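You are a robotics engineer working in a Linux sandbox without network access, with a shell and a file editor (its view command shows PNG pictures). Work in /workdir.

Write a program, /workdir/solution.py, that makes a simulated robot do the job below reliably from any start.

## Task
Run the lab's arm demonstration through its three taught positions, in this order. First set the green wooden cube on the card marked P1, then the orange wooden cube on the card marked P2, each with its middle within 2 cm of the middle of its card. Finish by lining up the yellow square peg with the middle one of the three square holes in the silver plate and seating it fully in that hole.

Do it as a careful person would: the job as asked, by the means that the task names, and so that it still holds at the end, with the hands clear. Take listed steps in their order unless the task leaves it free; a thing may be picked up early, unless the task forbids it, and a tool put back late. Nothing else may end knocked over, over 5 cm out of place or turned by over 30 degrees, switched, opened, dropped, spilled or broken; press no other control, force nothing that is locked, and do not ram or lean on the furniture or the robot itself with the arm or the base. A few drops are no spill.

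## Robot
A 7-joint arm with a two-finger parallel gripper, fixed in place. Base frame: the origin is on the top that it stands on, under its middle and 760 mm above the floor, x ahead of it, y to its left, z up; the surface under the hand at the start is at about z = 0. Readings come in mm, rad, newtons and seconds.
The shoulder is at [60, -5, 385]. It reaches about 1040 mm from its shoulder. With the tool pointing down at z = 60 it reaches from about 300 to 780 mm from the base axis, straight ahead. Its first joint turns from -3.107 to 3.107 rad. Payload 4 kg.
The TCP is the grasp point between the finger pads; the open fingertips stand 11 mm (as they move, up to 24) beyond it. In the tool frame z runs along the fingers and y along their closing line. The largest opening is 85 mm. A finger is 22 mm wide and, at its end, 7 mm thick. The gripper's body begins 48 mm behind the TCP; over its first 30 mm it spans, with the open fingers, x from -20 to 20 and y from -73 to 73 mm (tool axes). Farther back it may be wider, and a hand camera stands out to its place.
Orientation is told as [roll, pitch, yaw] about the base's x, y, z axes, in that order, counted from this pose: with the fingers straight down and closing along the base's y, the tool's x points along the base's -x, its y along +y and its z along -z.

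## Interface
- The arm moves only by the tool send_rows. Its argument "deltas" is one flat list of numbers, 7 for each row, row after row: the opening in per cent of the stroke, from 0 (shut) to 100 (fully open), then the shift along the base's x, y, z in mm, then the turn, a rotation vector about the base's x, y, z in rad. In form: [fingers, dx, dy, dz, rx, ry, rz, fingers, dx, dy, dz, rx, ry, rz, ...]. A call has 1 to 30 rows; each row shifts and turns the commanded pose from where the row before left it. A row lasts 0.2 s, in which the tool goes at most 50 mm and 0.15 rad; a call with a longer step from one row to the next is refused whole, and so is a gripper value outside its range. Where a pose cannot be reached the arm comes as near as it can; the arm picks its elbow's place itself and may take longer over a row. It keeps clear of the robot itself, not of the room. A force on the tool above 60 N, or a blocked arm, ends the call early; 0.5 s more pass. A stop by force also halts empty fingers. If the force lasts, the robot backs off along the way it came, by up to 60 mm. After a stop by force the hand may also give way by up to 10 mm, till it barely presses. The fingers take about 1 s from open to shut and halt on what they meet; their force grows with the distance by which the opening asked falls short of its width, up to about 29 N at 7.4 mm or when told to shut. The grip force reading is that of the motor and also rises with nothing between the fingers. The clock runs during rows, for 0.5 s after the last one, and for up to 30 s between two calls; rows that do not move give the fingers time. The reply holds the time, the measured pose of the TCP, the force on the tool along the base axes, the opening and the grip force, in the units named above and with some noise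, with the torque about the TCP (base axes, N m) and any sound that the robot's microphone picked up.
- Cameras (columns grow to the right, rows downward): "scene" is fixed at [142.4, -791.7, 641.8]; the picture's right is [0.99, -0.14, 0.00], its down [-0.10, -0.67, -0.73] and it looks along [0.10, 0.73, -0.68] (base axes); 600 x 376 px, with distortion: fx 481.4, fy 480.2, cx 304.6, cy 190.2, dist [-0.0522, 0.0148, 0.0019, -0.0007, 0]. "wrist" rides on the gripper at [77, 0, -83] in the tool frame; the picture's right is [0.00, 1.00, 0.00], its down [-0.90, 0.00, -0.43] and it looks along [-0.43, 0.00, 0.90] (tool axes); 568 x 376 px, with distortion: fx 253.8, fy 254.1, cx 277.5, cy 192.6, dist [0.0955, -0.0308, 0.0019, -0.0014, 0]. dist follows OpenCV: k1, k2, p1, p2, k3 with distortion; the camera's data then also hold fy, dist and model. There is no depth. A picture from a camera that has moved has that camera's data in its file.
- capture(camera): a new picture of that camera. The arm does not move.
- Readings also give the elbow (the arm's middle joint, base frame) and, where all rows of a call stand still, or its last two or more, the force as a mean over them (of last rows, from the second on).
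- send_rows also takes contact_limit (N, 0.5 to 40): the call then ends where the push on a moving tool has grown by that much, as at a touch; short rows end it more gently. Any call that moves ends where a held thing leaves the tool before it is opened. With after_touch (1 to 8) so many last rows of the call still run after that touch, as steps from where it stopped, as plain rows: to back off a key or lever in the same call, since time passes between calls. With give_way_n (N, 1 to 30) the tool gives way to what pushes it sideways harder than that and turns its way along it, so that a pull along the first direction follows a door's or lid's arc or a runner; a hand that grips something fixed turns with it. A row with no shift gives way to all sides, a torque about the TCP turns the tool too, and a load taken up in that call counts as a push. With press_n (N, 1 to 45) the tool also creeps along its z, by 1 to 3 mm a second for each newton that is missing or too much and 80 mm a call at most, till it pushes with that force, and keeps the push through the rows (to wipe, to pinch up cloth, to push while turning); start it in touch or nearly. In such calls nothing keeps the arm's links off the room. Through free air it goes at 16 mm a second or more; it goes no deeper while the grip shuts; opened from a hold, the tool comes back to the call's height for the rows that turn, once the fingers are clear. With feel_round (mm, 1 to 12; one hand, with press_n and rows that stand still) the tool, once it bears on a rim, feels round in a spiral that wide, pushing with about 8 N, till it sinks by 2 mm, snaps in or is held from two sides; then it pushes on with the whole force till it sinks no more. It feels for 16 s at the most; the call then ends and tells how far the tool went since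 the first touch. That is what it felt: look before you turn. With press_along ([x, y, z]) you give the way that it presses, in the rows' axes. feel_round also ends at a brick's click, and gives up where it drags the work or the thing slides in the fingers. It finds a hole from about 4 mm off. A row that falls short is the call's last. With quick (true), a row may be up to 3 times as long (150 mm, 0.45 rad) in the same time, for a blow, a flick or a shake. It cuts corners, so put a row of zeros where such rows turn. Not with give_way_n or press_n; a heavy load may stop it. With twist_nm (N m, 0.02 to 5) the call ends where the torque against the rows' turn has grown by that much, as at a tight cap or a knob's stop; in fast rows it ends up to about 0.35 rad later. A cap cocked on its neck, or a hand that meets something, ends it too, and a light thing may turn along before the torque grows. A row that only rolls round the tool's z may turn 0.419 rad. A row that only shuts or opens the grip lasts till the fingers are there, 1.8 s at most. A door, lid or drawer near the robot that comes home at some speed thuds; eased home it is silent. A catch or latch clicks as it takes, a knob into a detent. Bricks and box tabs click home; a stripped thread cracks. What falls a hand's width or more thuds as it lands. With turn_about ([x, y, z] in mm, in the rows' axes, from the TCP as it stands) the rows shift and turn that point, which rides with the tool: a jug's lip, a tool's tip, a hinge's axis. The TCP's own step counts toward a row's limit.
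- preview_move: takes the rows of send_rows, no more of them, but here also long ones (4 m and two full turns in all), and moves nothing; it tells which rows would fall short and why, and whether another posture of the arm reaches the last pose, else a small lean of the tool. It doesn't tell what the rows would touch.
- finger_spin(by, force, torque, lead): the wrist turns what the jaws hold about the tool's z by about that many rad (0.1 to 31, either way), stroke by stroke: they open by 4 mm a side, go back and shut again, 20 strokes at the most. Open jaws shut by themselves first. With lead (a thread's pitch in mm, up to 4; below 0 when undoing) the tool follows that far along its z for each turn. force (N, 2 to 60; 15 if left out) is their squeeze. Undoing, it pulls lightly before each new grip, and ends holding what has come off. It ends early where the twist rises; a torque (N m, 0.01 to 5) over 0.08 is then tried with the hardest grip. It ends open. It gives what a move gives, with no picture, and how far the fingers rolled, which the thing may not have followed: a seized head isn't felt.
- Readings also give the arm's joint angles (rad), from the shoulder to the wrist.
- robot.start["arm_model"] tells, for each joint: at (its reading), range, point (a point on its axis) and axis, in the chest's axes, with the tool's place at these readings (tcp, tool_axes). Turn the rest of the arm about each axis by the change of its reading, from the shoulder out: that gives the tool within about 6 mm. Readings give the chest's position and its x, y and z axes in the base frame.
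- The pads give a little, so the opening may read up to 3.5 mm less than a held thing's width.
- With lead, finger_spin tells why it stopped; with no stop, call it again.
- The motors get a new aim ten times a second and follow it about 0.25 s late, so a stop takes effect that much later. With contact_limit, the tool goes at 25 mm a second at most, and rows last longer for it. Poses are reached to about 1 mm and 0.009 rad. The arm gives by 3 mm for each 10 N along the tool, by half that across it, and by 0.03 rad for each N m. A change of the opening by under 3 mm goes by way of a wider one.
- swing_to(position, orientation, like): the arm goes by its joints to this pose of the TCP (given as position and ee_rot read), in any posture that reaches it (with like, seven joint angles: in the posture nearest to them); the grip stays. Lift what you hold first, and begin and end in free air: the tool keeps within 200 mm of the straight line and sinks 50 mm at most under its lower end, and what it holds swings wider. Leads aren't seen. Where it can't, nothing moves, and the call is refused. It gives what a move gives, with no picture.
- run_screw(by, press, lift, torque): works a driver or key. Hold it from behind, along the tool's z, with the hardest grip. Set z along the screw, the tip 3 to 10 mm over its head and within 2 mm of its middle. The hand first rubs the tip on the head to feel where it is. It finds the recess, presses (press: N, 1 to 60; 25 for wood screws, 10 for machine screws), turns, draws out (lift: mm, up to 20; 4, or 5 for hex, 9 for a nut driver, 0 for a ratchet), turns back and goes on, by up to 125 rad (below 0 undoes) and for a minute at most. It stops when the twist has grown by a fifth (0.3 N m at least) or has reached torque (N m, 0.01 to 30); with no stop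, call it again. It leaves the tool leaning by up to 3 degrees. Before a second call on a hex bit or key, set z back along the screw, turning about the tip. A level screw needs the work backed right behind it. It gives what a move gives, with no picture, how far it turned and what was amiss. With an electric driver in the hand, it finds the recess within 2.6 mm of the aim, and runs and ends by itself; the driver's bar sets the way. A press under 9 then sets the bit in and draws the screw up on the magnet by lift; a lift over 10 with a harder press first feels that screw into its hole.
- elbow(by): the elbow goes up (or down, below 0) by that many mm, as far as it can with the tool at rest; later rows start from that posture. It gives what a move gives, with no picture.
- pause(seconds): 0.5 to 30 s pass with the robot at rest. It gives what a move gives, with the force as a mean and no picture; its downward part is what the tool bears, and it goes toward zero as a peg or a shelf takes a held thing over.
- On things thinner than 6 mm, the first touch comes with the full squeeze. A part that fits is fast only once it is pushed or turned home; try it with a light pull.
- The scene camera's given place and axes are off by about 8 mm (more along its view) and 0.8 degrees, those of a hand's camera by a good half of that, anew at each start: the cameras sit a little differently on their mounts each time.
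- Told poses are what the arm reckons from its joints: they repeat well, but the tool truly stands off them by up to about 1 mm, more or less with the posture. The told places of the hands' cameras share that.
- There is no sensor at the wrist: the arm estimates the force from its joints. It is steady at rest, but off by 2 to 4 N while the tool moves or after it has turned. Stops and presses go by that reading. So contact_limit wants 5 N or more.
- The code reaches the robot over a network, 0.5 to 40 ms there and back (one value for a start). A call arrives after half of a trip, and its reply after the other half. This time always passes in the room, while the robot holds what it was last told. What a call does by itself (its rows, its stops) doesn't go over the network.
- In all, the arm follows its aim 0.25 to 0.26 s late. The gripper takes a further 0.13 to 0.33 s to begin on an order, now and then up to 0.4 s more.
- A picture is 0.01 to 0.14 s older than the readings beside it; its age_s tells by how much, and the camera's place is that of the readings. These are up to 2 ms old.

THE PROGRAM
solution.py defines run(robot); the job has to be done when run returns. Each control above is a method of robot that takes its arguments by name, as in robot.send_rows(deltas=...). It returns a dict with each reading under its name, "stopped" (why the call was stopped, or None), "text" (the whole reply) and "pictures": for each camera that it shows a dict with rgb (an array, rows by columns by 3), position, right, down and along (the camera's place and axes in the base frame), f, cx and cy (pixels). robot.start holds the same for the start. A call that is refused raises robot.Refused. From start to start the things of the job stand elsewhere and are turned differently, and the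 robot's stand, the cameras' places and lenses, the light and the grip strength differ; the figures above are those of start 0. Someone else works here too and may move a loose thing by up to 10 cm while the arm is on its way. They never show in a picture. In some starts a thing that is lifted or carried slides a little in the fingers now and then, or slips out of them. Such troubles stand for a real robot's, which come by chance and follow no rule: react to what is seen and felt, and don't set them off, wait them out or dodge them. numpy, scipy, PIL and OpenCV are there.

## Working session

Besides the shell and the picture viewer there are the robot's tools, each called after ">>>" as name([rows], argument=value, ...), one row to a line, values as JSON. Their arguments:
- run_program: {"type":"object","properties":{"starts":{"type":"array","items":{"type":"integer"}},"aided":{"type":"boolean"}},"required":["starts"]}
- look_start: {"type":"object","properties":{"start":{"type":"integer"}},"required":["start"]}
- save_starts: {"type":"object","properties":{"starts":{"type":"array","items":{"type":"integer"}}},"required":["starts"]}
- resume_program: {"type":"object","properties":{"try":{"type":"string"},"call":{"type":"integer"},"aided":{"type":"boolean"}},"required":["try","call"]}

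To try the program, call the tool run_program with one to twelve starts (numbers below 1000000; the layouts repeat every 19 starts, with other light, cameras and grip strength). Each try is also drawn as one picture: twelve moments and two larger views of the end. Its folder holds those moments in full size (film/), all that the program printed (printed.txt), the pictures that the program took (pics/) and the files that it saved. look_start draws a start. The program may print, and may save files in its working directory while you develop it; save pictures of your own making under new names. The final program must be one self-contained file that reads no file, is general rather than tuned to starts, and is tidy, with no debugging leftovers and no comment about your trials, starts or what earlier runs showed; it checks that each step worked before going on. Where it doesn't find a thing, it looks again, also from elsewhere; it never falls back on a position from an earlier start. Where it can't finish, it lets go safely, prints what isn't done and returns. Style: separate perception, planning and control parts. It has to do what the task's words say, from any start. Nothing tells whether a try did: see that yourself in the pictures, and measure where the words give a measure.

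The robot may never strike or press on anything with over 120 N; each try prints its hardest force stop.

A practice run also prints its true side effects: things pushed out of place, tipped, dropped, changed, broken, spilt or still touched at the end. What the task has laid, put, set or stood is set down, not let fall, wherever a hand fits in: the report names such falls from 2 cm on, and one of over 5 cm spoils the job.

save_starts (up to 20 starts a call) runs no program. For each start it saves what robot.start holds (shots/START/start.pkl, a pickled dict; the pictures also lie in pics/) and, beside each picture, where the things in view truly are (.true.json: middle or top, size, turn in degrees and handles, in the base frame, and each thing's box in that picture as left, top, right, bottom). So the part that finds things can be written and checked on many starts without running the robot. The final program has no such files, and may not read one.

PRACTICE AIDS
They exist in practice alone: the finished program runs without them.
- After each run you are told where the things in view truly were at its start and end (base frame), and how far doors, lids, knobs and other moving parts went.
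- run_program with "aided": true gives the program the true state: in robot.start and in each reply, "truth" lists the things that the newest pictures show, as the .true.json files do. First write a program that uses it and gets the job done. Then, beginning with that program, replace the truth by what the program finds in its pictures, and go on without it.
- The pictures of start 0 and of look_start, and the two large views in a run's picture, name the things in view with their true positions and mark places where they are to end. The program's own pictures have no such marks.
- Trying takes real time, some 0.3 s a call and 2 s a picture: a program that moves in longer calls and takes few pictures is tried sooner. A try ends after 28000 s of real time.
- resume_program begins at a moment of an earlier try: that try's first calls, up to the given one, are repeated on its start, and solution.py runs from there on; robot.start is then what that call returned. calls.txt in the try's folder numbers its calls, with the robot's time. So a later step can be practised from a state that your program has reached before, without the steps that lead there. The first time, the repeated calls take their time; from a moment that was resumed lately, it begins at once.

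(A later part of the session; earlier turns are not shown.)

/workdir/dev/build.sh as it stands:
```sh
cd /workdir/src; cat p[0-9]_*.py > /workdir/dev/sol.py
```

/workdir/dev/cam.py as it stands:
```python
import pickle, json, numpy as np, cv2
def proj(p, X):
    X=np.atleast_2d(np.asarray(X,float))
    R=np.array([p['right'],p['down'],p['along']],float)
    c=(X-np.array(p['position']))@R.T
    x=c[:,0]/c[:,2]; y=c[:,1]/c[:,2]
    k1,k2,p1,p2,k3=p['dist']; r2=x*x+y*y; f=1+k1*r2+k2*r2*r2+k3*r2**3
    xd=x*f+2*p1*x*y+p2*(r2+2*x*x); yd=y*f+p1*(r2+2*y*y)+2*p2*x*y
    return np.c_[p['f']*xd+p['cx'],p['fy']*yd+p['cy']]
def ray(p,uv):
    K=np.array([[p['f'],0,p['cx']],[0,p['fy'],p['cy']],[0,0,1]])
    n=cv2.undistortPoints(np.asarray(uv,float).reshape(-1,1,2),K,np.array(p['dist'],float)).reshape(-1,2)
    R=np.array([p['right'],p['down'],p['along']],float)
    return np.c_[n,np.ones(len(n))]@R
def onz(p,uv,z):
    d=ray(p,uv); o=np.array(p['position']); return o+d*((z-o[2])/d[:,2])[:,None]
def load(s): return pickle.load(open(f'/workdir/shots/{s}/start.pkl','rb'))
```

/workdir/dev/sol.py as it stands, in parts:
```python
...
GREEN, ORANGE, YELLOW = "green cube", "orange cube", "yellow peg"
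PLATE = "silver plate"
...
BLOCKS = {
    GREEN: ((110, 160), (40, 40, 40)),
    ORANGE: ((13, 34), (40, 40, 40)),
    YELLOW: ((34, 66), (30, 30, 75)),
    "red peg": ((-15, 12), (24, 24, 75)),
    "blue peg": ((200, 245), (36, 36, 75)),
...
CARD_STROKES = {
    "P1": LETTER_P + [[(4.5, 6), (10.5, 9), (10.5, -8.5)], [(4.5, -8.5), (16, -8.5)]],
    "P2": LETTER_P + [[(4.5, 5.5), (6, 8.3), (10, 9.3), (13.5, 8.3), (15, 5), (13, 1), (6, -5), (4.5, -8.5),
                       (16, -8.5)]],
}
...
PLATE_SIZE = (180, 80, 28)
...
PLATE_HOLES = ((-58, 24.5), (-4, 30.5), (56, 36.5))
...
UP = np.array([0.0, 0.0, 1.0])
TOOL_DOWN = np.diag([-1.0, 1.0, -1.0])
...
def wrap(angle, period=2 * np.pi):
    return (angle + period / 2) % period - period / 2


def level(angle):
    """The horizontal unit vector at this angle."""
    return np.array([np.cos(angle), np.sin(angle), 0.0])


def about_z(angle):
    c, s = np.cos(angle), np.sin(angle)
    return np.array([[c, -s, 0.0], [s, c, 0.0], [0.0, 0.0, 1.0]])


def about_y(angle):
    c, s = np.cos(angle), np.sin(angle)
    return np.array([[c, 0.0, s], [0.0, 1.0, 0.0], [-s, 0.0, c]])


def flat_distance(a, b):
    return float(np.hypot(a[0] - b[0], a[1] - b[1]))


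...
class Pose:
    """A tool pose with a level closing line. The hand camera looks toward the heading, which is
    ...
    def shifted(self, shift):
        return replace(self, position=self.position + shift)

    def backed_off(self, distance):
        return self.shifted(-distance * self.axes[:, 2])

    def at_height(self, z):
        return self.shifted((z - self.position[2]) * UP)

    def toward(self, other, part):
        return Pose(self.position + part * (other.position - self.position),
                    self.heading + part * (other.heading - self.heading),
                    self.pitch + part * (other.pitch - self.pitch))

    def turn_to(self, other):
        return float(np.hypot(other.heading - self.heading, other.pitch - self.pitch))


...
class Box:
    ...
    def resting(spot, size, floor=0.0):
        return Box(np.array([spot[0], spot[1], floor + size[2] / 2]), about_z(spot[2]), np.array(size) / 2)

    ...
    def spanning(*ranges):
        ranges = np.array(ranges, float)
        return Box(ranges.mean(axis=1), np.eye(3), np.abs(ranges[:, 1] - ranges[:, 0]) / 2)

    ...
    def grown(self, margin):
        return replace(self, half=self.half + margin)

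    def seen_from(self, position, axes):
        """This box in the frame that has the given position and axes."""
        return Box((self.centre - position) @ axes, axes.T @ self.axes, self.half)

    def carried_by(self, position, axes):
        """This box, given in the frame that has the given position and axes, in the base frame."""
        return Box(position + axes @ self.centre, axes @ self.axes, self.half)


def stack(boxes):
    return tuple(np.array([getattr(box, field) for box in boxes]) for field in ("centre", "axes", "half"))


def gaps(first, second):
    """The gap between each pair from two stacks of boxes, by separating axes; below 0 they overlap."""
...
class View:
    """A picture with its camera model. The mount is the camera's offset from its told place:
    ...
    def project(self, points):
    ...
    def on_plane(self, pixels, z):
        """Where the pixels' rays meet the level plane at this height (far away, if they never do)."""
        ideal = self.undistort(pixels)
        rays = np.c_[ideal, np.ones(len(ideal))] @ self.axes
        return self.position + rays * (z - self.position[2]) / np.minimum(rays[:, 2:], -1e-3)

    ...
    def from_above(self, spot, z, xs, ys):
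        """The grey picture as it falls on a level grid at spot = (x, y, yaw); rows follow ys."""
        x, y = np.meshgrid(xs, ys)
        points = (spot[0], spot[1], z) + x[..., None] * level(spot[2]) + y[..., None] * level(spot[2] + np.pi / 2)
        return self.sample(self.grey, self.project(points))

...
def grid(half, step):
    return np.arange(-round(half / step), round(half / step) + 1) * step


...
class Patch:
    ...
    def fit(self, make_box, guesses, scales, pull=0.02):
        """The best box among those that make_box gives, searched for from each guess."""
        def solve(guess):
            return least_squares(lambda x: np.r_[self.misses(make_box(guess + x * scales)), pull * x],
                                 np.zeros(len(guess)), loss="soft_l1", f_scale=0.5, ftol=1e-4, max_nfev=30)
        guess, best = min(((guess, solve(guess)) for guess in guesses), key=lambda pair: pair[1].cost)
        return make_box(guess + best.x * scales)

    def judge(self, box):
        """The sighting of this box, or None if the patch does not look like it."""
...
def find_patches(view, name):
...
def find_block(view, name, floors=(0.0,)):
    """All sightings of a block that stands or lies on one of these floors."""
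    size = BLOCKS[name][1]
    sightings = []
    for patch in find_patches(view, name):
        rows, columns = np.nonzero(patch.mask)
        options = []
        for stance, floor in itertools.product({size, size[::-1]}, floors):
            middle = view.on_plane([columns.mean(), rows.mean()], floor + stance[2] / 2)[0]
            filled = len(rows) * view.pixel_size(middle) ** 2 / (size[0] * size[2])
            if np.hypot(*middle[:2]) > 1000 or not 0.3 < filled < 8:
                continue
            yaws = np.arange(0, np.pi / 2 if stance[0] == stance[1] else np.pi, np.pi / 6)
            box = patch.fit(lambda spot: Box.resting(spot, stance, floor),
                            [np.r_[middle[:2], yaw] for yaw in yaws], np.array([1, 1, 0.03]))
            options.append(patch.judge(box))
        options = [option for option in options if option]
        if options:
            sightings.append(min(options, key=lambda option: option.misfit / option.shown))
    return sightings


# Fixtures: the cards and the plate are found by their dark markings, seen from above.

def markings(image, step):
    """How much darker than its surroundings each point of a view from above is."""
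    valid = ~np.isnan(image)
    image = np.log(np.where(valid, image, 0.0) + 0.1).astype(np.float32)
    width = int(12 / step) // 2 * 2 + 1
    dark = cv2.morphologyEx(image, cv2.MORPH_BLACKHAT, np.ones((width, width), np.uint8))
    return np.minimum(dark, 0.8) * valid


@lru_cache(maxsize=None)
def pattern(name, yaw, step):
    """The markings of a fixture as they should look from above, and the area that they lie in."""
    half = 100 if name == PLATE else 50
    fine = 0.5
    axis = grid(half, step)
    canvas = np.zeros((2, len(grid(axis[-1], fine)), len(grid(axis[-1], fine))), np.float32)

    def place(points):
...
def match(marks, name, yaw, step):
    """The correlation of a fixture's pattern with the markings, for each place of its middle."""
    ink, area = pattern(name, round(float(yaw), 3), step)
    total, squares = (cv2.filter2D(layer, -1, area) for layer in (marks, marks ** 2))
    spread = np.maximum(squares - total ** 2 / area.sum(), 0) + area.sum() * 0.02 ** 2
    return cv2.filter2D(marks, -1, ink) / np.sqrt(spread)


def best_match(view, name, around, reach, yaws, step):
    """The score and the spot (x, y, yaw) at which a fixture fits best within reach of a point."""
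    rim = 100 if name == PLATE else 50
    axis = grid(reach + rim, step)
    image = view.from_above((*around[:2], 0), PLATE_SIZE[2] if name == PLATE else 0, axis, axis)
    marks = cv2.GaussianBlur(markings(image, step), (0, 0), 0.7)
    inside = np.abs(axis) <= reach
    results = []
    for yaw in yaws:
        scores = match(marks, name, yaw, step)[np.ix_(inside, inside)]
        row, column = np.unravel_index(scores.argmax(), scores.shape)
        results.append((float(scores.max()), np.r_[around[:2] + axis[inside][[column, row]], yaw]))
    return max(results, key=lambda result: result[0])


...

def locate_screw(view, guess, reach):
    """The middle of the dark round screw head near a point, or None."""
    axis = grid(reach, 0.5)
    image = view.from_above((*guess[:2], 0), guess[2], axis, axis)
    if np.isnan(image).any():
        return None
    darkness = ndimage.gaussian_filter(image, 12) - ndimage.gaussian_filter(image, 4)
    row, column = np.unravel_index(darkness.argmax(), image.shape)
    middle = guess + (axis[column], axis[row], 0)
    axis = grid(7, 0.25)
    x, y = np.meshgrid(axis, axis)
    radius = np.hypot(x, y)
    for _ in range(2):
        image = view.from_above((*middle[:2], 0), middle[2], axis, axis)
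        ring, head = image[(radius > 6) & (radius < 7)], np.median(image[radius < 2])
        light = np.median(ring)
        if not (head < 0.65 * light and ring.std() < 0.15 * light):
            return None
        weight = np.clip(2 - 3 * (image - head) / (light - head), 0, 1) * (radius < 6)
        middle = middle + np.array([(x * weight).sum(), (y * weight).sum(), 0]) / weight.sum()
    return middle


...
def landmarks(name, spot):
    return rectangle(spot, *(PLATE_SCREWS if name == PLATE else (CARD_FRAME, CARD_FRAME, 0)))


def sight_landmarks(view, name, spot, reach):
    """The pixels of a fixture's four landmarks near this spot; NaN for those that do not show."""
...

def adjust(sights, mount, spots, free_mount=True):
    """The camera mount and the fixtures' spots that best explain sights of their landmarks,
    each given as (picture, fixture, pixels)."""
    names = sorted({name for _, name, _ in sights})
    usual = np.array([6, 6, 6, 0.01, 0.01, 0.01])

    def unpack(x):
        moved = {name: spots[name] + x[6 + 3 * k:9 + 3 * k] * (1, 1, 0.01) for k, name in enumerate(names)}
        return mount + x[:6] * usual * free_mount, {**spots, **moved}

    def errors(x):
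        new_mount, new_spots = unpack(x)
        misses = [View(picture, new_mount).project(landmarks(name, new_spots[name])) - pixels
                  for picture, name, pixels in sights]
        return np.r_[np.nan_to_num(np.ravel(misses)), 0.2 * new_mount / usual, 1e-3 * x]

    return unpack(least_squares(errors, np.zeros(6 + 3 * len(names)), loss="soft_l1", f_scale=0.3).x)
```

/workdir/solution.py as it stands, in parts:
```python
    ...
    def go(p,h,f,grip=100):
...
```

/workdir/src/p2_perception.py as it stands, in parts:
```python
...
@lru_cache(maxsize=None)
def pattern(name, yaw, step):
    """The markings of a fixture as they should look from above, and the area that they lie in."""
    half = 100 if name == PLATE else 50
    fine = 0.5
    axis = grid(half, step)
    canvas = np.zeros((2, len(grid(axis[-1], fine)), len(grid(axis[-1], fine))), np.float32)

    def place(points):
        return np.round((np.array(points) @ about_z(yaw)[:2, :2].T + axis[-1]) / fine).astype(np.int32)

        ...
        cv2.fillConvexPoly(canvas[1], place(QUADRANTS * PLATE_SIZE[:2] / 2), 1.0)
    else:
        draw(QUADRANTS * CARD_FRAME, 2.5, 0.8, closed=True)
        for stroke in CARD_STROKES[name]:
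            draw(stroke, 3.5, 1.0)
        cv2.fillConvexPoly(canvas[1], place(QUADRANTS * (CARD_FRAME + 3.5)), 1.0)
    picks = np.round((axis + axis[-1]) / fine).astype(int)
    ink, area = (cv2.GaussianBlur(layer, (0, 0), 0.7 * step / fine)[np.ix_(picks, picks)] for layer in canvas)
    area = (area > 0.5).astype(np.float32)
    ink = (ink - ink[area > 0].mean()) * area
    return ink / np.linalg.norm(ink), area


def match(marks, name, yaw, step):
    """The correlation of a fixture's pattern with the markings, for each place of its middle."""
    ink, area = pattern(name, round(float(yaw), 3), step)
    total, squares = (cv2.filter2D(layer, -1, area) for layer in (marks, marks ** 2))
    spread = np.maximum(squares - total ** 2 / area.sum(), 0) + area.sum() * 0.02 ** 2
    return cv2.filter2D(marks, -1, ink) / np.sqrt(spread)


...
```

```bash
cd /workdir/src; python3 - <<'E'
s=open('p2_perception.py').read()
a=s.index("def best_match("); b=s.index("def locate_screw(")
s=s[:a]+'''def match_map(view, name, around, reach, yaws, step):
    """For each place within reach of a point: its (x, y), the fixture's best score there, and that yaw."""
    axis = grid(reach + (100 if name == PLATE else 50), step)
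    image = view.from_above((*around[:2], 0), PLATE_SIZE[2] if name == PLATE else 0, axis, axis)
    marks = cv2.GaussianBlur(markings(image, step), (0, 0), 0.7)
    inside = np.abs(axis) <= reach
    scores = np.array([match(marks, name, yaw, step)[np.ix_(inside, inside)].ravel() for yaw in yaws])
    places = np.stack(np.meshgrid(axis[inside], axis[inside]), axis=-1).reshape(-1, 2) + around[:2]
    return places, scores.max(axis=0), np.asarray(yaws)[scores.argmax(axis=0)]


def find_fixtures(view, names, around, reach):
    """The spots (x, y, yaw) of those of these look-alike fixtures that show within reach of a point."""
    period, least = (np.pi, 0.45) if names == (PLATE,) else (np.pi / 2, 0.65)
    places, scores, yaws = match_map(view, names[0], around, reach, np.arange(0, period, np.pi / 36), 2.5)
    found = {}
    for _ in range(len(names) + 1):
        best = scores.argmax()
        if scores[best] < least / 2:
            break
        turns = (yaws[best] + np.arange(0, 6, period)[:, None] + np.radians([-3, -1, 1, 3])).ravel()
        readings = []
        for name in names:
            near, score, yaw = match_map(view, name, places[best], 4, turns, 1.0)
            readings.append((score.max(), name, np.r_[near[score.argmax()], yaw[score.argmax()]]))
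        score, name, spot = max(readings, key=lambda reading: reading[0])
        if score > found.get(name, (least,))[0]:
            found[name] = score, spot
        scores[np.linalg.norm(places - places[best], axis=1) < 55] = 0
    return {name: spot for name, (_, spot) in found.items()}


'''+s[b:]
s=s.replace('''    ink, area = pattern(name, round(float(yaw), 3), step)
    total, squares = (cv2.filter2D(layer, -1, area) for layer in (marks, marks ** 2))''','''    ink, area = pattern(name, round(float(wrap(yaw)), 3), step)
    total, squares = (cv2.filter2D(layer, -1, area) for layer in (marks, marks ** 2))''')
s=s.replace('''        if options:
            sightings.append(min(options, key=lambda option: option.misfit / option.shown))
    return sightings
''','''        if options:
            sightings.append(min(options, key=lambda option: option.misfit / option.shown
                                 * (1 if is_standing(option.box) else 1.6)))
    return sightings


def is_standing(box):
    return box.top - box.bottom > 2 * box.half.max() - 5


def find_held(view, name, position, axes, hold):
    """A block's box in the tool frame, starting from the expected one, or None if it does not show."""
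    def make_box(x):
        return Box(hold.centre + x[:3], about_z(x[4]) @ about_y(x[3]) @ hold.axes, hold.half).carried_by(position, axes)

    expected, _ = view.silhouette(make_box(np.zeros(5)))
    patches = [patch for patch in find_patches(view, name) if (patch.mask & expected).any()]
    if not patches:
        return None
    patch = max(patches, key=lambda patch: (patch.mask & expected).sum())
    guesses = [np.array([0, 0, 0, tilt, 0.0]) for tilt in (0, -0.2, 0.2)]
    sighting = patch.judge(patch.fit(make_box, guesses, np.array([1, 0.3, 1, 0.02, 0.003]), pull=0.1))
    return sighting and sighting.box.seen_from(position, axes)
''')
s+='''
class Bench:
    """What the pictures have shown so far: the cameras' mounts, the fixtures and the blocks."""

    def __init__(self):
        self.mounts = {"wrist": np.zeros(6), "scene": np.zeros(6)}
        self.spots = {}
        self.blocks = {}

    def view(self, camera, picture):
        return View(picture, self.mounts[camera])

    def missing_fixtures(self):
        return [name for name in (*CARD_STROKES, PLATE) if name not in self.spots]

    def note_fixtures(self, view, around, reach):
        for names in (tuple(CARD_STROKES), (PLATE,)):
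            self.spots.update(find_fixtures(view, names, around, reach))

    def sights(self, camera, pictures, reach):
        sights = [(picture, name, sight_landmarks(self.view(camera, picture), name, spot, reach))
                  for picture in pictures for name, spot in self.spots.items()]
        return [sight for sight in sights if not np.isnan(sight[2]).all()]

    def calibrate_wrist(self, pictures):
        """Find the hand camera's mount and the fixtures' spots together; tells whether enough showed."""
        sights = []
        for reach in (16, 6, 4):
            sights = self.sights("wrist", pictures, reach)
            if sights:
                self.mounts["wrist"], self.spots = adjust(sights, self.mounts["wrist"], self.spots)
        return len({id(picture) for picture, _, _ in sights}) >= 3 and len(sights) >= 5

    def calibrate_scene(self, picture):
        """Find the scene camera's mount from the fixtures' known spots."""
        told = self.view("scene", picture)
        sights = []
        for names in (tuple(CARD_STROKES), (PLATE,)):
            around = np.mean([self.spots[name] for name in names], axis=0)
            reach = 60 + max(flat_distance(self.spots[name], around) for name in names)
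            for name, spot in find_fixtures(told, names, around, reach).items():
                if flat_distance(spot, self.spots[name]) < 60:
                    spot[2] = self.spots[name][2] + wrap(spot[2] - self.spots[name][2], np.pi / 2)
                    sights.append((picture, name, told.project(landmarks(name, spot))))
        if sights:
            self.mounts["scene"], _ = adjust(sights, self.mounts["scene"], self.spots, free_spots=False)

    def remeasure(self, view, name):
        """Correct a fixture's spot from a close picture; tells whether it showed there."""
        pixels = sight_landmarks(view, name, self.spots[name], 4)
        seen = ~np.isnan(pixels[:, 0])
        if seen.sum() < 2:
            return False
        expected = landmarks(name, self.spots[name])[seen]
        points = view.on_plane(pixels[seen], expected[0, 2])
        a, b = ((p - p.mean(axis=0))[:, :2] @ (1, 1j) for p in (expected, points))
        turn = np.angle(np.vdot(a, b))
        if np.abs(a * np.exp(1j * turn) - b).max() > 1.0:
            return False
        middle = points.mean(axis=0) + about_z(turn) @ (np.r_[self.spots[name][:2], 0] - expected.mean(axis=0))
        self.spots[name] = np.r_[middle[:2], self.spots[name][2] + turn]
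        return True

    def note_blocks(self, view, slack=0.0, skip=()):
        """Bring the blocks' places up to date, given that this camera may be off by the slack.
        Returns the blocks that it showed."""
        seen = {}
        for name in BLOCKS:
            if name in skip:
                continue
            known = self.blocks.get(name)
            floors = (0.0, known.box.bottom) if known and known.box.bottom > 1 else (0.0,)
            options = [replace(option, doubt=option.doubt + slack) for option in find_block(view, name, floors)]
            near = [option for option in options if known and flat_distance(option.box.centre, known.box.centre) < 45]
            clear = [option for option in options if option.shown > 0.7]
            if near:
                seen[name] = min(near, key=lambda option: option.doubt)
                moved = flat_distance(seen[name].box.centre, known.box.centre) > 2 * seen[name].doubt + 1
                if moved or seen[name].doubt < 1.3 * known.doubt:
                    self.blocks[name] = seen[name]
            elif clear:
                best = min(clear, key=lambda option: option.doubt)
                if not known or self.looks_bare(view, known.box) or flat_distance(best.box.centre, known.box.centre) < 140:
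                    seen[name] = self.blocks[name] = best
        return seen

    @staticmethod
    def looks_bare(view, box):
        silhouette, area = view.silhouette(box)
        return (silhouette & ~view.covered).sum() > 0.6 * area

    def hole(self):
        """The spot (x, y, yaw) of the plate's middle hole."""
        spot = self.spots[PLATE]
        return spot + PLATE_HOLES[1][0] * level(spot[2])

    def obstacles(self, but=()):
        boxes = {name: sighting.box.grown(min(sighting.doubt / 2, 5)) for name, sighting in self.blocks.items()}
        if PLATE in self.spots:
            boxes[PLATE] = Box.resting(self.spots[PLATE], PLATE_SIZE)
        return [box for name, box in boxes.items() if name not in but]

'''
s=s.replace("def adjust(sights, mount, spots, free_mount=True):","def adjust(sights, mount, spots, free_spots=True):")
s=s.replace("names = sorted({name for _, name, _ in sights})","names = sorted({name for _, name, _ in sights}) if free_spots else []")
s=s.replace("mount + x[:6] * usual * free_mount","mount + x[:6] * usual")
s=s.replace("1e-3 * x]\n\n    return unpack(least_squares(errors, np.zeros(6 + 3 * len(names)), loss=\"soft_l1\", f_scale=0.3).x)\n","1e-3 * x]\n\n    return unpack(least_squares(errors, np.zeros(6 + 3 * len(names)), loss=\"soft_l1\", f_scale=0.3).x)\n\n")
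open('p2_perception.py','w').write(s)
E
cat > p3_planning.py <<'E'

# ---------------------------------------------------------------------------------------------
# Planning
# ---------------------------------------------------------------------------------------------

STROKE = 85.0
FIRST_AXIS = np.array([60.0, 0.0, 0.0])
SHOULDER = np.array([60.0, 0.0, 385.0])
WRIST_BEHIND_TCP = 310.0
CAMERA_IN_TOOL = np.array([77.0, 0.0, -83.0])
MAST_BEARING = np.radians(125)
MAX_PITCH = np.radians(56)
APPROACH = 85.0
HOVER = 12.0

# The robot's own stand: its deck, the pedestal under it, the arm's column and the mast.
STAND = [Box.spanning((-92, 112), (-132, 212), (68, 102)),
         Box.spanning((-100, 100), (-100, 100), (0, 68)),
         Box.spanning((10, 110), (-50, 50), (102, 440)),
         Box.spanning((-95, -15), (125, 205), (102, 1000))]


def fingertip(opening):
    """How far the fingertips stand beyond the TCP."""
    return 24 - 13 * (opening / STROKE) ** 2.4


@lru_cache(maxsize=None)
def hand_parts(opening):
    """The hand as boxes in the tool frame; the first four are the fingers."""
    tip, side = fingertip(opening), opening / 2
    fingers = [((-11, 11), (side, side + 8), (tip - 8, tip)),
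               ((-11, 11), (side, side + 14), (tip - 38, tip - 6))]
    links = [((-14, 14), (side, side + 24), (tip - 44, tip - 38)),
             ((-15, 15), (side, side + 33), (tip - 58, tip - 44)),
             ((-20, 20), (0, 61 + opening / 7), (-95, tip - 58))]
    body = [((-38, 38), (-42, 42), (-350, -95)),
            ((36, 98), (-16, 16), (-122, -92)),
            ((66, 92), (-16, 16), (-92, -82)),
            ((-55, -30), (-21, 21), (-119, -81)),
            ((35, 80), (-49, 49), (-164, -139))]
    pairs = [(x, np.multiply(y, sign), z) for x, y, z in fingers + links for sign in (1, -1)]
    return tuple(Box.spanning(*ranges) for ranges in pairs + body)


def carried(parts, poses):
    """The stack of these tool-frame boxes at each of the poses."""
    centres, axes, halves = stack(parts)
    turns, positions = np.array([pose.axes for pose in poses]), np.array([pose.position for pose in poses])
    return ((positions[:, None] + centres @ turns.transpose(0, 2, 1)).reshape(-1, 3),
            (turns[:, None] @ axes).reshape(-1, 3, 3), np.tile(halves, (len(poses), 1)))


def clearance(parts, poses, obstacles):
    """The least gap between the parts at any of the poses and the obstacles, up to 60."""
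    moving, fixed = carried(parts, poses), stack(obstacles)
    local = np.einsum("nmi,mij->nmj", moving[0][:, None] - fixed[0], fixed[1])
    rough = np.linalg.norm(np.maximum(np.abs(local) - fixed[2], 0), axis=2) - np.linalg.norm(moving[2], axis=1)[:, None]
    least = 60.0
    for index in np.argsort(rough.min(axis=0)):
        close = rough[:, index] < least
        if close.any():
            least = min(least, gaps([field[close] for field in moving], stack([obstacles[index]])).min())
    return least


def lowest(parts, poses):
    centres, axes, halves = carried(parts, poses)
    return float((centres[:, 2] - (np.abs(axes[:, 2]) * halves).sum(axis=1)).min())


def polar(point):
    """A point's distance from the arm's first axis and its bearing, which never passes the mast."""
    x, y = point[:2] - FIRST_AXIS[:2]
    return np.hypot(x, y), wrap(np.arctan2(y, x) - MAST_BEARING + np.pi) + MAST_BEARING - np.pi


def wrist_of(pose):
    return pose.position - WRIST_BEHIND_TCP * pose.axes[:, 2]


def twist_of(pose):
    """Roughly the last joint's angle: 0 when the hand camera looks toward the arm's first axis."""
    return pose.heading - polar(wrist_of(pose))[1] - np.pi


def posture_cost(pose):
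    """How awkward a pose is for the arm; infinite if it is out of reach."""
    wrist = wrist_of(pose)
    stretch, twist = np.linalg.norm(wrist - SHOULDER), abs(twist_of(pose))
    if not 252 < stretch < 715 or polar(wrist)[0] < 170 or twist > np.pi + 0.7:
        return np.inf
    return max(275 - stretch, 0, stretch - 680) / 12 + 0.1 * twist + 1.5 * max(twist - 2.4, 0)


def windings(pose):
    """The same pose with each count of whole turns that the wrist may have."""
    turns = round(twist_of(pose) / (2 * np.pi))
    options = [replace(pose, heading=pose.heading + 2 * np.pi * (k - turns)) for k in (-1, 0, 1)]
    return [option for option in options if posture_cost(option) < np.inf]


def tightness(gap, ample):
    """The cost of passing something at this gap."""
    return np.inf if gap < 1.5 else 6 * max(1 - gap / ample, 0) ** 2 + 8 / gap ** 2


def sweep(path, step=10.0):
    """Poses along a path, close enough together to check it."""
    poses = [path[0]]
    for start, end in zip(path, path[1:]):
        count = int(np.ceil((np.linalg.norm(end.position - start.position) + 100 * start.turn_to(end)) / step))
        poses += [start.toward(end, (k + 1) / count) for k in range(count)]
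    return poses


def cheapest(options, extra_cost, count):
    """The best few of the (cost, option) pairs once a costly further term is added to each."""
    best = []
    for cost, option in sorted(options, key=lambda pair: pair[0]):
        if cost == np.inf or (len(best) == count and cost >= best[-1][0]):
            break
        total = cost + extra_cost(option)
        if total < np.inf:
            best = sorted(best + [(total, option)], key=lambda pair: pair[0])[:count]
    return best


def visit_cost(pose, opening, width, obstacles):
    """The cost of moving the open hand in to a pose and of having it shut to a width there."""
    poses = [pose.backed_off(distance) for distance in np.linspace(0, APPROACH, 7)]
    body = lowest(hand_parts(opening)[4:], [pose])
    if body < 15 or max(map(posture_cost, poses)) == np.inf:
        return np.inf
    gap = min(clearance(hand_parts(opening), poses, obstacles), clearance(hand_parts(width), [pose], obstacles))
    return tightness(gap, 18) + max(70 - lowest(hand_parts(opening)[10:], [pose]), 0) / 15


@dataclass(frozen=True, eq=False)
class Grasp:
    pose: Pose
    opening: float
    width: float
    hold: Box  # the block in the tool frame


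def upright_pitches(hold):
    """The pitches at which a held block stands upright."""
    ups = hold.axes.T[hold.half == hold.half.max()]
    pitches = [wrap(np.arctan2(up[0], up[2]), np.pi) for up in ups if abs(up[1]) < 0.5]
    return [pitch for pitch in pitches if abs(pitch) < MAX_PITCH]


def grasp_options(box, obstacles, count=1):
    """The best (cost, grasp) pairs for a block, for each heading and pitch that lets it be set upright."""
    width, height = 2 * box.half.min(), box.top - box.bottom
    results = []
    for quarter, pitch in itertools.product(range(4), np.radians(np.arange(-48, 49, 8))):
        heading = box.yaw + quarter * np.pi / 2
        if box.half[(quarter + 1) % 2] > width / 2:
            continue
        floor = box.bottom + fingertip(width) * np.cos(pitch) + 11 * abs(np.sin(pitch)) + 4
        options = []
        for rise, aside, spare in itertools.product((0, 6), (0, -5, 5), (30, 18, 11)):
            z = max(floor, box.top - 17) + rise
            pads = max(box.centre[2], z - 4) if height > width else box.centre[2]
            ahead = aside - (z - pads) * np.tan(pitch)
            for pose in windings(Pose(np.r_[box.centre[:2], z] + ahead * level(heading), heading, pitch)):
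                hold = box.seen_from(pose.position, pose.axes)
                if upright_pitches(hold) and hold.corners[:, 2].min() > -40:
                    cost = 2.5 * abs(pitch) + rise / 8 + abs(aside) / 6 + 120 / spare ** 2 + posture_cost(pose)
                    options.append((cost, Grasp(pose, width + spare, width, hold)))
        results += cheapest(options, lambda g: visit_cost(g.pose, g.opening, width, obstacles), count)
    return sorted(results, key=lambda pair: pair[0])


@dataclass(frozen=True, eq=False)
class Target:
    """Where a block is to stand: spot = (x, y, yaw), the floor's height and that of the rim round it."""
    spot: np.ndarray
    floor: float = 0.0
    rim: float = 0.0
    square: bool = False  # whether the block has to be lined up with the yaw
    leeway: float = 0.0


def pose_over(target, hold, heading, pitch, shift=(0.0, 0.0)):
    """The tool pose that stands the held block on the target."""
    block = hold.carried_by(np.zeros(3), Pose(np.zeros(3), heading, pitch).axes)
    return Pose(np.r_[target.spot[:2] + shift - block.centre[:2], target.floor - block.bottom], heading, pitch)


def release_options(hold, target, obstacles, heading_now, count=4):
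    """The best (cost, grasp) pairs for standing a held block on a target and letting go."""
    width = 2 * hold.half.min()
    shifts = [(0, 0)] + [target.leeway * level(k * np.pi / 4)[:2] for k in range(8) if target.leeway]
    options = []
    for pitch, turn, shift, spare in itertools.product(
            upright_pitches(hold), range(0, 360, 90 if target.square else 15), shifts, (24, 10)):
        for pose in windings(pose_over(target, hold, target.spot[2] + np.radians(turn), pitch, shift)):
            cost = (posture_cost(pose) + 0.15 * abs(pose.heading - heading_now) + 0.4 * (turn % 90 > 0)
                    + np.hypot(*shift) / 4 + 5 / spare + 1.5 * (target.square and turn % 180 == 0))
            options.append((cost, Grasp(pose, width + spare, width, hold)))

    def extra_cost(release):
        landing = [release.pose.shifted((target.rim - target.floor + HOVER) * UP)] + [release.pose] * (not target.rim)
        return (tightness(clearance([hold], landing, obstacles), 10)
                + visit_cost(release.pose, release.opening, width, obstacles))

    return cheapest(options, extra_cost, count)


def arc(start, end, bulge):
    """Poses that lead round the arm's first axis from one pose to another, bulging outward."""
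    (r0, a0), (r1, a1) = polar(start.position), polar(end.position)
    poses = [start]
    for part in np.arange(1, 7) / 7:
        ground = FIRST_AXIS + (r0 + part * (r1 - r0) + bulge * np.sin(np.pi * part)) * level(a0 + part * (a1 - a0))
        pose = start.toward(end, part)
        poses.append(replace(pose, position=ground + pose.position[2] * UP))
    return poses + [end]


def route_options(start, goal, opening, obstacles, hold=None, count=2):
    """The best (cost, path) pairs that rise from one pose, travel and sink to another.
    The empty hand travels above everything; a load goes as low as is clear."""
    parts = hand_parts(opening) + ((hold,) if hold else ())
    low, high = sorted((start.position[2], goal.position[2]))
    if hold:
        base = goal.position[2] + max(18 - lowest([hold], sweep([start.at_height(goal.position[2]), goal], 30)), 0)
        levels = [(rise / 25, base + rise, base + rise) for rise in (0, 20, 45, 80, 110)]
    else:
        levels = [(0, max(start.position[2], 150), max(goal.position[2], 150))]
        levels += [(1 + rise / 50, max(high, 150) + rise, max(high, 150) + rise) for rise in (0, 50)]
    outward = -np.sign(start.pitch) * level(start.heading)
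    options = []
    for (cost, first, last), bulge, back in itertools.product(levels, (0, 40, -40, 85, -85, 140), (0, 45)):
        lead = [start.shifted(8 * UP), start.shifted(8 * UP + back * outward)] if back else [start]
        if abs(start.pitch) > 0.1 or not back:
            travel = arc(lead[-1].at_height(first), goal.at_height(last), bulge)
            options.append((cost + abs(bulge) / 100 + back / 100, ([start] + lead, travel)))
    at_ends = min(clearance(parts, [start, goal], obstacles) - 0.5, 1.5)

    def extra_cost(option):
        lead, travel = option
        ends = sweep(lead + travel[:1]) + sweep([travel[-1], goal])
        poses = sweep(travel)
        if max(map(posture_cost, ends + poses)) == np.inf or clearance(parts, ends, obstacles) < at_ends:
            return np.inf
        return tightness(clearance(parts, poses, obstacles), 22 if hold else 40)

    return [(cost, lead + travel + [goal]) for cost, (lead, travel) in cheapest(options, extra_cost, count)]


def viewpoints(point, distance, twist, obstacles, count=4):
    """The best poses from which the hand camera sees a point, with the wrist twisted about so."""
    options = []
    for turn, pitch, aim in itertools.product((0, -0.4, 0.4, -0.8, 0.8), np.arange(-3, 4) * 0.2, (0.25, 0.1, 0.42)):
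        heading = polar(point)[1] + np.pi + twist + turn
        axes = Pose(point, heading, pitch).axes
        camera = point - distance * axes @ (-np.sin(aim), 0, np.cos(aim))
        pose = Pose(camera - axes @ CAMERA_IN_TOOL, heading, pitch)
        options.append((abs(turn) + 2 * abs(pitch) + 2 * abs(aim - 0.25) + posture_cost(pose), pose))

    def extra_cost(pose):
        height = lowest(hand_parts(STROKE), [pose])
        return tightness(min(clearance(hand_parts(STROKE), [pose], obstacles), height - 70), 30)

    return [pose for _, pose in cheapest(options, extra_cost, count)]


def free_spots(near, obstacles, keep_free):
    """Bare spots on the table where the upright hand can reach, nearest to a point first."""
    points = [np.r_[near[:2], 0] + radius * level(angle)
              for radius in (0, 35, 70, 105, 140) for angle in np.arange(0, 6.2, np.pi / 4)[:8 if radius else 1]]
    probe = [Box.resting((0, 0, 0), (30, 30, 30))]
    rated = [(tightness(gaps(stack([replace(probe[0], centre=point + 15 * UP)]), stack(obstacles + keep_free)).min() - 15, 45)
              + flat_distance(point, near) / 100, point) for point in points if 290 < polar(point)[0] < 560]
    return [point for cost, point in sorted(rated, key=lambda pair: pair[0]) if cost < np.inf]

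E
cat > p4_control.py <<'E'

# ---------------------------------------------------------------------------------------------
# Control
# ---------------------------------------------------------------------------------------------

ROW_TIME = 0.2


class Trouble(Exception):
    """A step did not go as planned."""


class Arm:
    """The robot's controls, in terms of poses and paths."""

    def __init__(self, robot):
        self.robot = robot
        self.reading = robot.start
        self.opening = min(robot.start["grip_width"], STROKE)
        self.load = None  # the width of the block in the fingers
        self.heading = 0.0
        self.heading = self.pose.heading
        self.heading -= 2 * np.pi * round((twist_of(self.pose) - self.reading["joint angles"][6]) / (2 * np.pi))

    @property
    def position(self):
        return np.array(self.reading["position"], float)

    @property
    def axes(self):
        return Rotation.from_euler("xyz", self.reading["ee_rot"]).as_matrix() @ TOOL_DOWN

    @property
    def pose(self):
        _, pitch, yaw = self.reading["ee_rot"]
        return Pose(self.position, self.heading + wrap(yaw - self.heading), -pitch)

    def rows(self, poses):
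        """The rows that lead from the tool's present pose through the poses."""
        rows, position, axes = [], self.position, self.axes
        for pose in poses:
            turn = Rotation.from_matrix(pose.axes @ axes.T).as_rotvec()
            rows.append([100 * self.opening / STROKE, *(pose.position - position), *turn])
            position, axes = pose.position, pose.axes
        return rows

    def send(self, rows, **options):
        self.reading = self.robot.send_rows(deltas=[float(value) for row in rows for value in row], **options)
        return self.reading["stopped"]

    def still(self, count):
        return [[100 * self.opening / STROKE, 0, 0, 0, 0, 0, 0]] * count

    def can_follow(self, path):
        poses = [pose for before, pose in zip([self.pose] + path, path)
                 if np.linalg.norm(pose.position - before.position) + 100 * before.turn_to(pose) > 1]
        deltas = [float(value) for row in self.rows(poses) for value in row]
        try:
            return not poses or "every row is in reach" in self.robot.preview_move(deltas=deltas)["text"]
        except self.robot.Refused:
            return False

    def follow(self, path, speed=170.0, **options):
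        """Move along a path, easing in and out. Returns why the robot stopped early, or None."""
        poses = timed([self.pose] + list(path), speed)
        while poses:
            batch, poses = poses[:29], poses[29:]
            stopped = self.send(self.rows(batch) + self.still(not poses), **options)
            self.heading = min(batch, key=lambda pose: np.linalg.norm(pose.position - self.position)
                               + 100 * abs(wrap(pose.heading - self.reading["ee_rot"][2]))).heading
            if self.load and not self.holds():
                raise Trouble("the block has left the fingers")
            if stopped:
                return stopped
        return None

    def move(self, path, speed=170.0, **options):
        """Move along a path that is meant to be free, and check the arrival."""
        stopped = self.follow(path, speed, **options)
        if stopped:
            raise Trouble(f"the arm was stopped: {stopped}")
        if np.linalg.norm(self.position - path[-1].position) > 6 or self.pose.turn_to(path[-1]) > 0.05:
            raise Trouble("the arm fell short of its pose")

    def open_to(self, opening):
        self.load = None
        if abs(opening - self.opening) > 1:
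            self.opening = opening
            self.send(self.still(3))

    def grip(self, width):
        self.opening, self.load = 0.0, width
        self.send(self.still(3))
        if not self.holds():
            raise Trouble(f"the fingers shut to {self.reading['grip_width']} mm, not on the block")

    def holds(self):
        return self.load is not None and self.load - 5 < self.reading["grip_width"] < self.load + 2

    def raise_elbow(self):
        if abs(self.reading["joint angles"][2]) > 0.5:
            self.reading = self.robot.elbow(by=150)

    def capture(self, camera):
        return self.robot.capture(camera=camera)["pictures"][camera]


def timed(path, speed):
    """The poses at each row's end along a path, slowing down at its ends and at its corners."""
    poses = sweep(path, 2.0)
    steps = np.array([np.r_[b.position - a.position, 260 * (b.heading - a.heading), 260 * (b.pitch - a.pitch)]
                      for a, b in zip(poses, poses[1:])]).reshape(-1, 5)
    lengths = np.maximum(np.linalg.norm(steps, axis=1), 1e-9)
    distance = np.r_[0, np.cumsum(lengths)]
    ways = steps / lengths[:, None]
    corners = np.r_[0, distance[1:-1][(ways[1:] * ways[:-1]).sum(axis=1) < 0.7], distance[-1]]
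    to_corner = np.abs((distance[1:] - lengths / 2)[:, None] - corners).min(axis=1)
    times = np.r_[0, np.cumsum(lengths / np.minimum(speed, np.sqrt(2 * 220 * to_corner + 10 ** 2)))]
    count = max(int(np.ceil(times[-1] / ROW_TIME)), 1)
    marks = np.interp(np.arange(1, count + 1) / count * times[-1], times, np.arange(len(poses)))
    return [poses[int(mark)].toward(poses[min(int(mark) + 1, len(poses) - 1)], mark % 1) for mark in marks]

E
sh ../dev/build.sh; cd ../dev; cat > t4.py <<'E'
import time,json
from sol import *
from cam import load
np.set_printoptions(suppress=True,linewidth=150)
t0=time.time()
from e import names
M={'green':GREEN,'orange':ORANGE,'yellow':YELLOW,'red':'red peg','blue':'blue peg'}
E=[]
for s in range(38):
    d=load(s); TT=json.load(open(f'/workdir/shots/{s}/pics/000_scene.true.json'))['things']; T={t['name']:t for t in TT}
    B=Bench(); v=View(d['pictures']['scene']); out=[]
    B.note_fixtures(v,np.array([150.,-200]),500)
    for n,k in (('P1','first taught point'),('P2','second taught point'),(PLATE,'medium square hole')):
        if n not in B.spots or flat_distance(B.spots[n],T[k]['top'])>40 or abs(wrap(B.spots[n][2]+np.pi/4))>.1: print(s,n,'BAD',B.spots.get(n))
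        B.spots[n]=np.r_[T[k]['top'][:2],-np.pi/4]+(4*level(-np.pi/4) if n==PLATE else 0)
    B.calibrate_scene(d['pictures']['scene']); B.note_blocks(B.view('scene',d['pictures']['scene']))
    for k,t in names(TT).items():
        if M[k] not in B.blocks: print(s,k,'missed'); continue
        x=B.blocks[M[k]]; e=flat_distance(x.box.centre,t['centre']); E.append((e,x.doubt,abs(np.degrees(wrap(x.box.yaw-np.radians(t['yaw']),np.pi/2)))))
        if e>7 or not is_standing(x.box): print(s,k,round(e),x.box.centre.round(),round(x.doubt,1))
print(np.percentile(E,[50,90,100],axis=0).round(1),time.time()-t0)
E
python3 t4.py
```

```text
0 P1 BAD None
0 P2 BAD None
1 P1 BAD None
1 P2 BAD None
1 green 9 [155. -64.  20.] 2.5
2 P1 BAD None
2 P2 BAD None
3 P1 BAD None
3 P2 BAD None
4 P1 BAD None
4 P2 BAD None
5 P1 BAD None
6 P1 BAD None
6 P2 BAD None
7 P1 BAD None
7 P2 BAD None
8 P1 BAD None
8 P2 BAD None
9 P1 BAD None
9 P2 BAD None
9 blue missed
10 P2 BAD None
10 blue 7 [ 521. -271.   38.] 2.6
11 P1 BAD None
11 P2 BAD None
12 P1 BAD None
12 P2 BAD None
12 red missed
13 P1 BAD None
13 P2 BAD None
14 P1 BAD None
14 P2 BAD None
14 blue missed
16 P1 BAD None
16 P2 BAD None
17 P1 BAD None
17 P2 BAD None
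18 P1 BAD None
18 P2 BAD None
19 P1 BAD None
19 P2 BAD None
19 green missed
19 orange missed
19 yellow missed
19 red missed
19 blue missed
20 P2 BAD None
20 red missed
21 P2 BAD None
22 P1 BAD None
22 P2 BAD None
22 green 9 [ 112. -155.   20.] 4.6
22 red 8 [ 436. -174.   38.] 2.6
23 P1 BAD None
23 P2 BAD None
24 P1 BAD None
25 P1 BAD None
25 P2 BAD None
26 P1 BAD None
26 P2 BAD None
27 P1 BAD None
27 P2 BAD None
27 green 10 [-142.   92.   20.] 4.3
28 P1 BAD None
28 P2 BAD None
29 P1 BAD None
29 P2 BAD None
30 P1 BAD None
30 P2 BAD None
30 blue 8 [ 504. -298.   38.] 2.0
31 P1 BAD None
32 P1 BAD None
32 P2 BAD None
33 P2 BAD None
34 P2 BAD None
35 red 8 [ 443. -157.   38.] 1.9
35 blue 8 [ 542. -255.   38.] 2.2
36 P1 BAD None
36 P2 BAD None
36 silver plate BAD None
36 orange missed
36 yellow missed
37 P1 BAD None
37 P2 BAD None
37 green 9 [ 117. -168.   20.] 1.5
37 orange 8 [ 299. -168.   20.] 1.4
[[ 2.5  2.1  2. ]
 [ 5.6  3.7  5.9]
 [ 9.8  7.2 13.6]] 120.16807770729065
```

```bash
cd /workdir/src; python3 - <<'E'
s=open('p2_perception.py').read()
s=s.replace('''def pattern(name, yaw, step):
    """The markings of a fixture as they should look from above, and the area that they lie in."""''','''def pattern(name, yaw, step, any_way_round):
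    """The markings of a fixture as they should look from above, and the area that they lie in."""''')
s=s.replace('''    area = (area > 0.5).astype(np.float32)
''','''    area = (area > 0.5).astype(np.float32)
    if any_way_round:
        ink = sum(np.rot90(ink, k) for k in range(0, 4, 2 if name == PLATE else 1))
''')
a=s.index("def match(marks"); b=s.index("def match_map(")
s=s[:a]+'''def correlate(marks, ink, area):
    """The correlation of a pattern with the markings, for each place of its middle."""
    total, squares = (cv2.filter2D(layer, -1, area) for layer in (marks, marks ** 2))
    spread = np.maximum(squares - total ** 2 / area.sum(), 0) + area.sum() * 0.02 ** 2
    return cv2.filter2D(marks, -1, ink) / np.sqrt(spread)


'''+s[b:]
s=s.replace("def match_map(view, name, around, reach, yaws, step):","def match_map(view, name, around, reach, yaws, step, any_way_round=False):")
s=s.replace("    scores = np.array([match(marks, name, yaw, step)[np.ix_(inside, inside)].ravel() for yaw in yaws])\n","""    patterns = [pattern(name, round(float(wrap(yaw)), 3), step, any_way_round) for yaw in yaws]
    scores = np.array([correlate(marks, *pair)[np.ix_(inside, inside)].ravel() for pair in patterns])
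""")
s=s.replace("np.arange(0, period, np.pi / 36), 2.5)","np.arange(0, period, np.pi / 36), 2.5, True)")
open('p2_perception.py','w').write(s)
E
sh ../dev/build.sh; cd ../dev; python3 t4.py
```

```text
7 P2 BAD None
9 blue missed
10 blue 7 [ 521. -271.   38.] 2.6
12 red missed
14 blue missed
19 red missed
19 blue missed
20 red missed
27 yellow 24 [ 298. -108.   15.] 2.2
30 blue 8 [ 504. -298.   38.] 2.0
35 red 7 [ 443. -157.   38.] 1.9
35 blue 7 [ 542. -255.   38.] 2.2
36 orange missed
36 yellow missed
[[ 1.8  2.1  1.8]
 [ 5.1  3.6  5.8]
 [23.6  7.3 13.7]] 139.53395295143127
```

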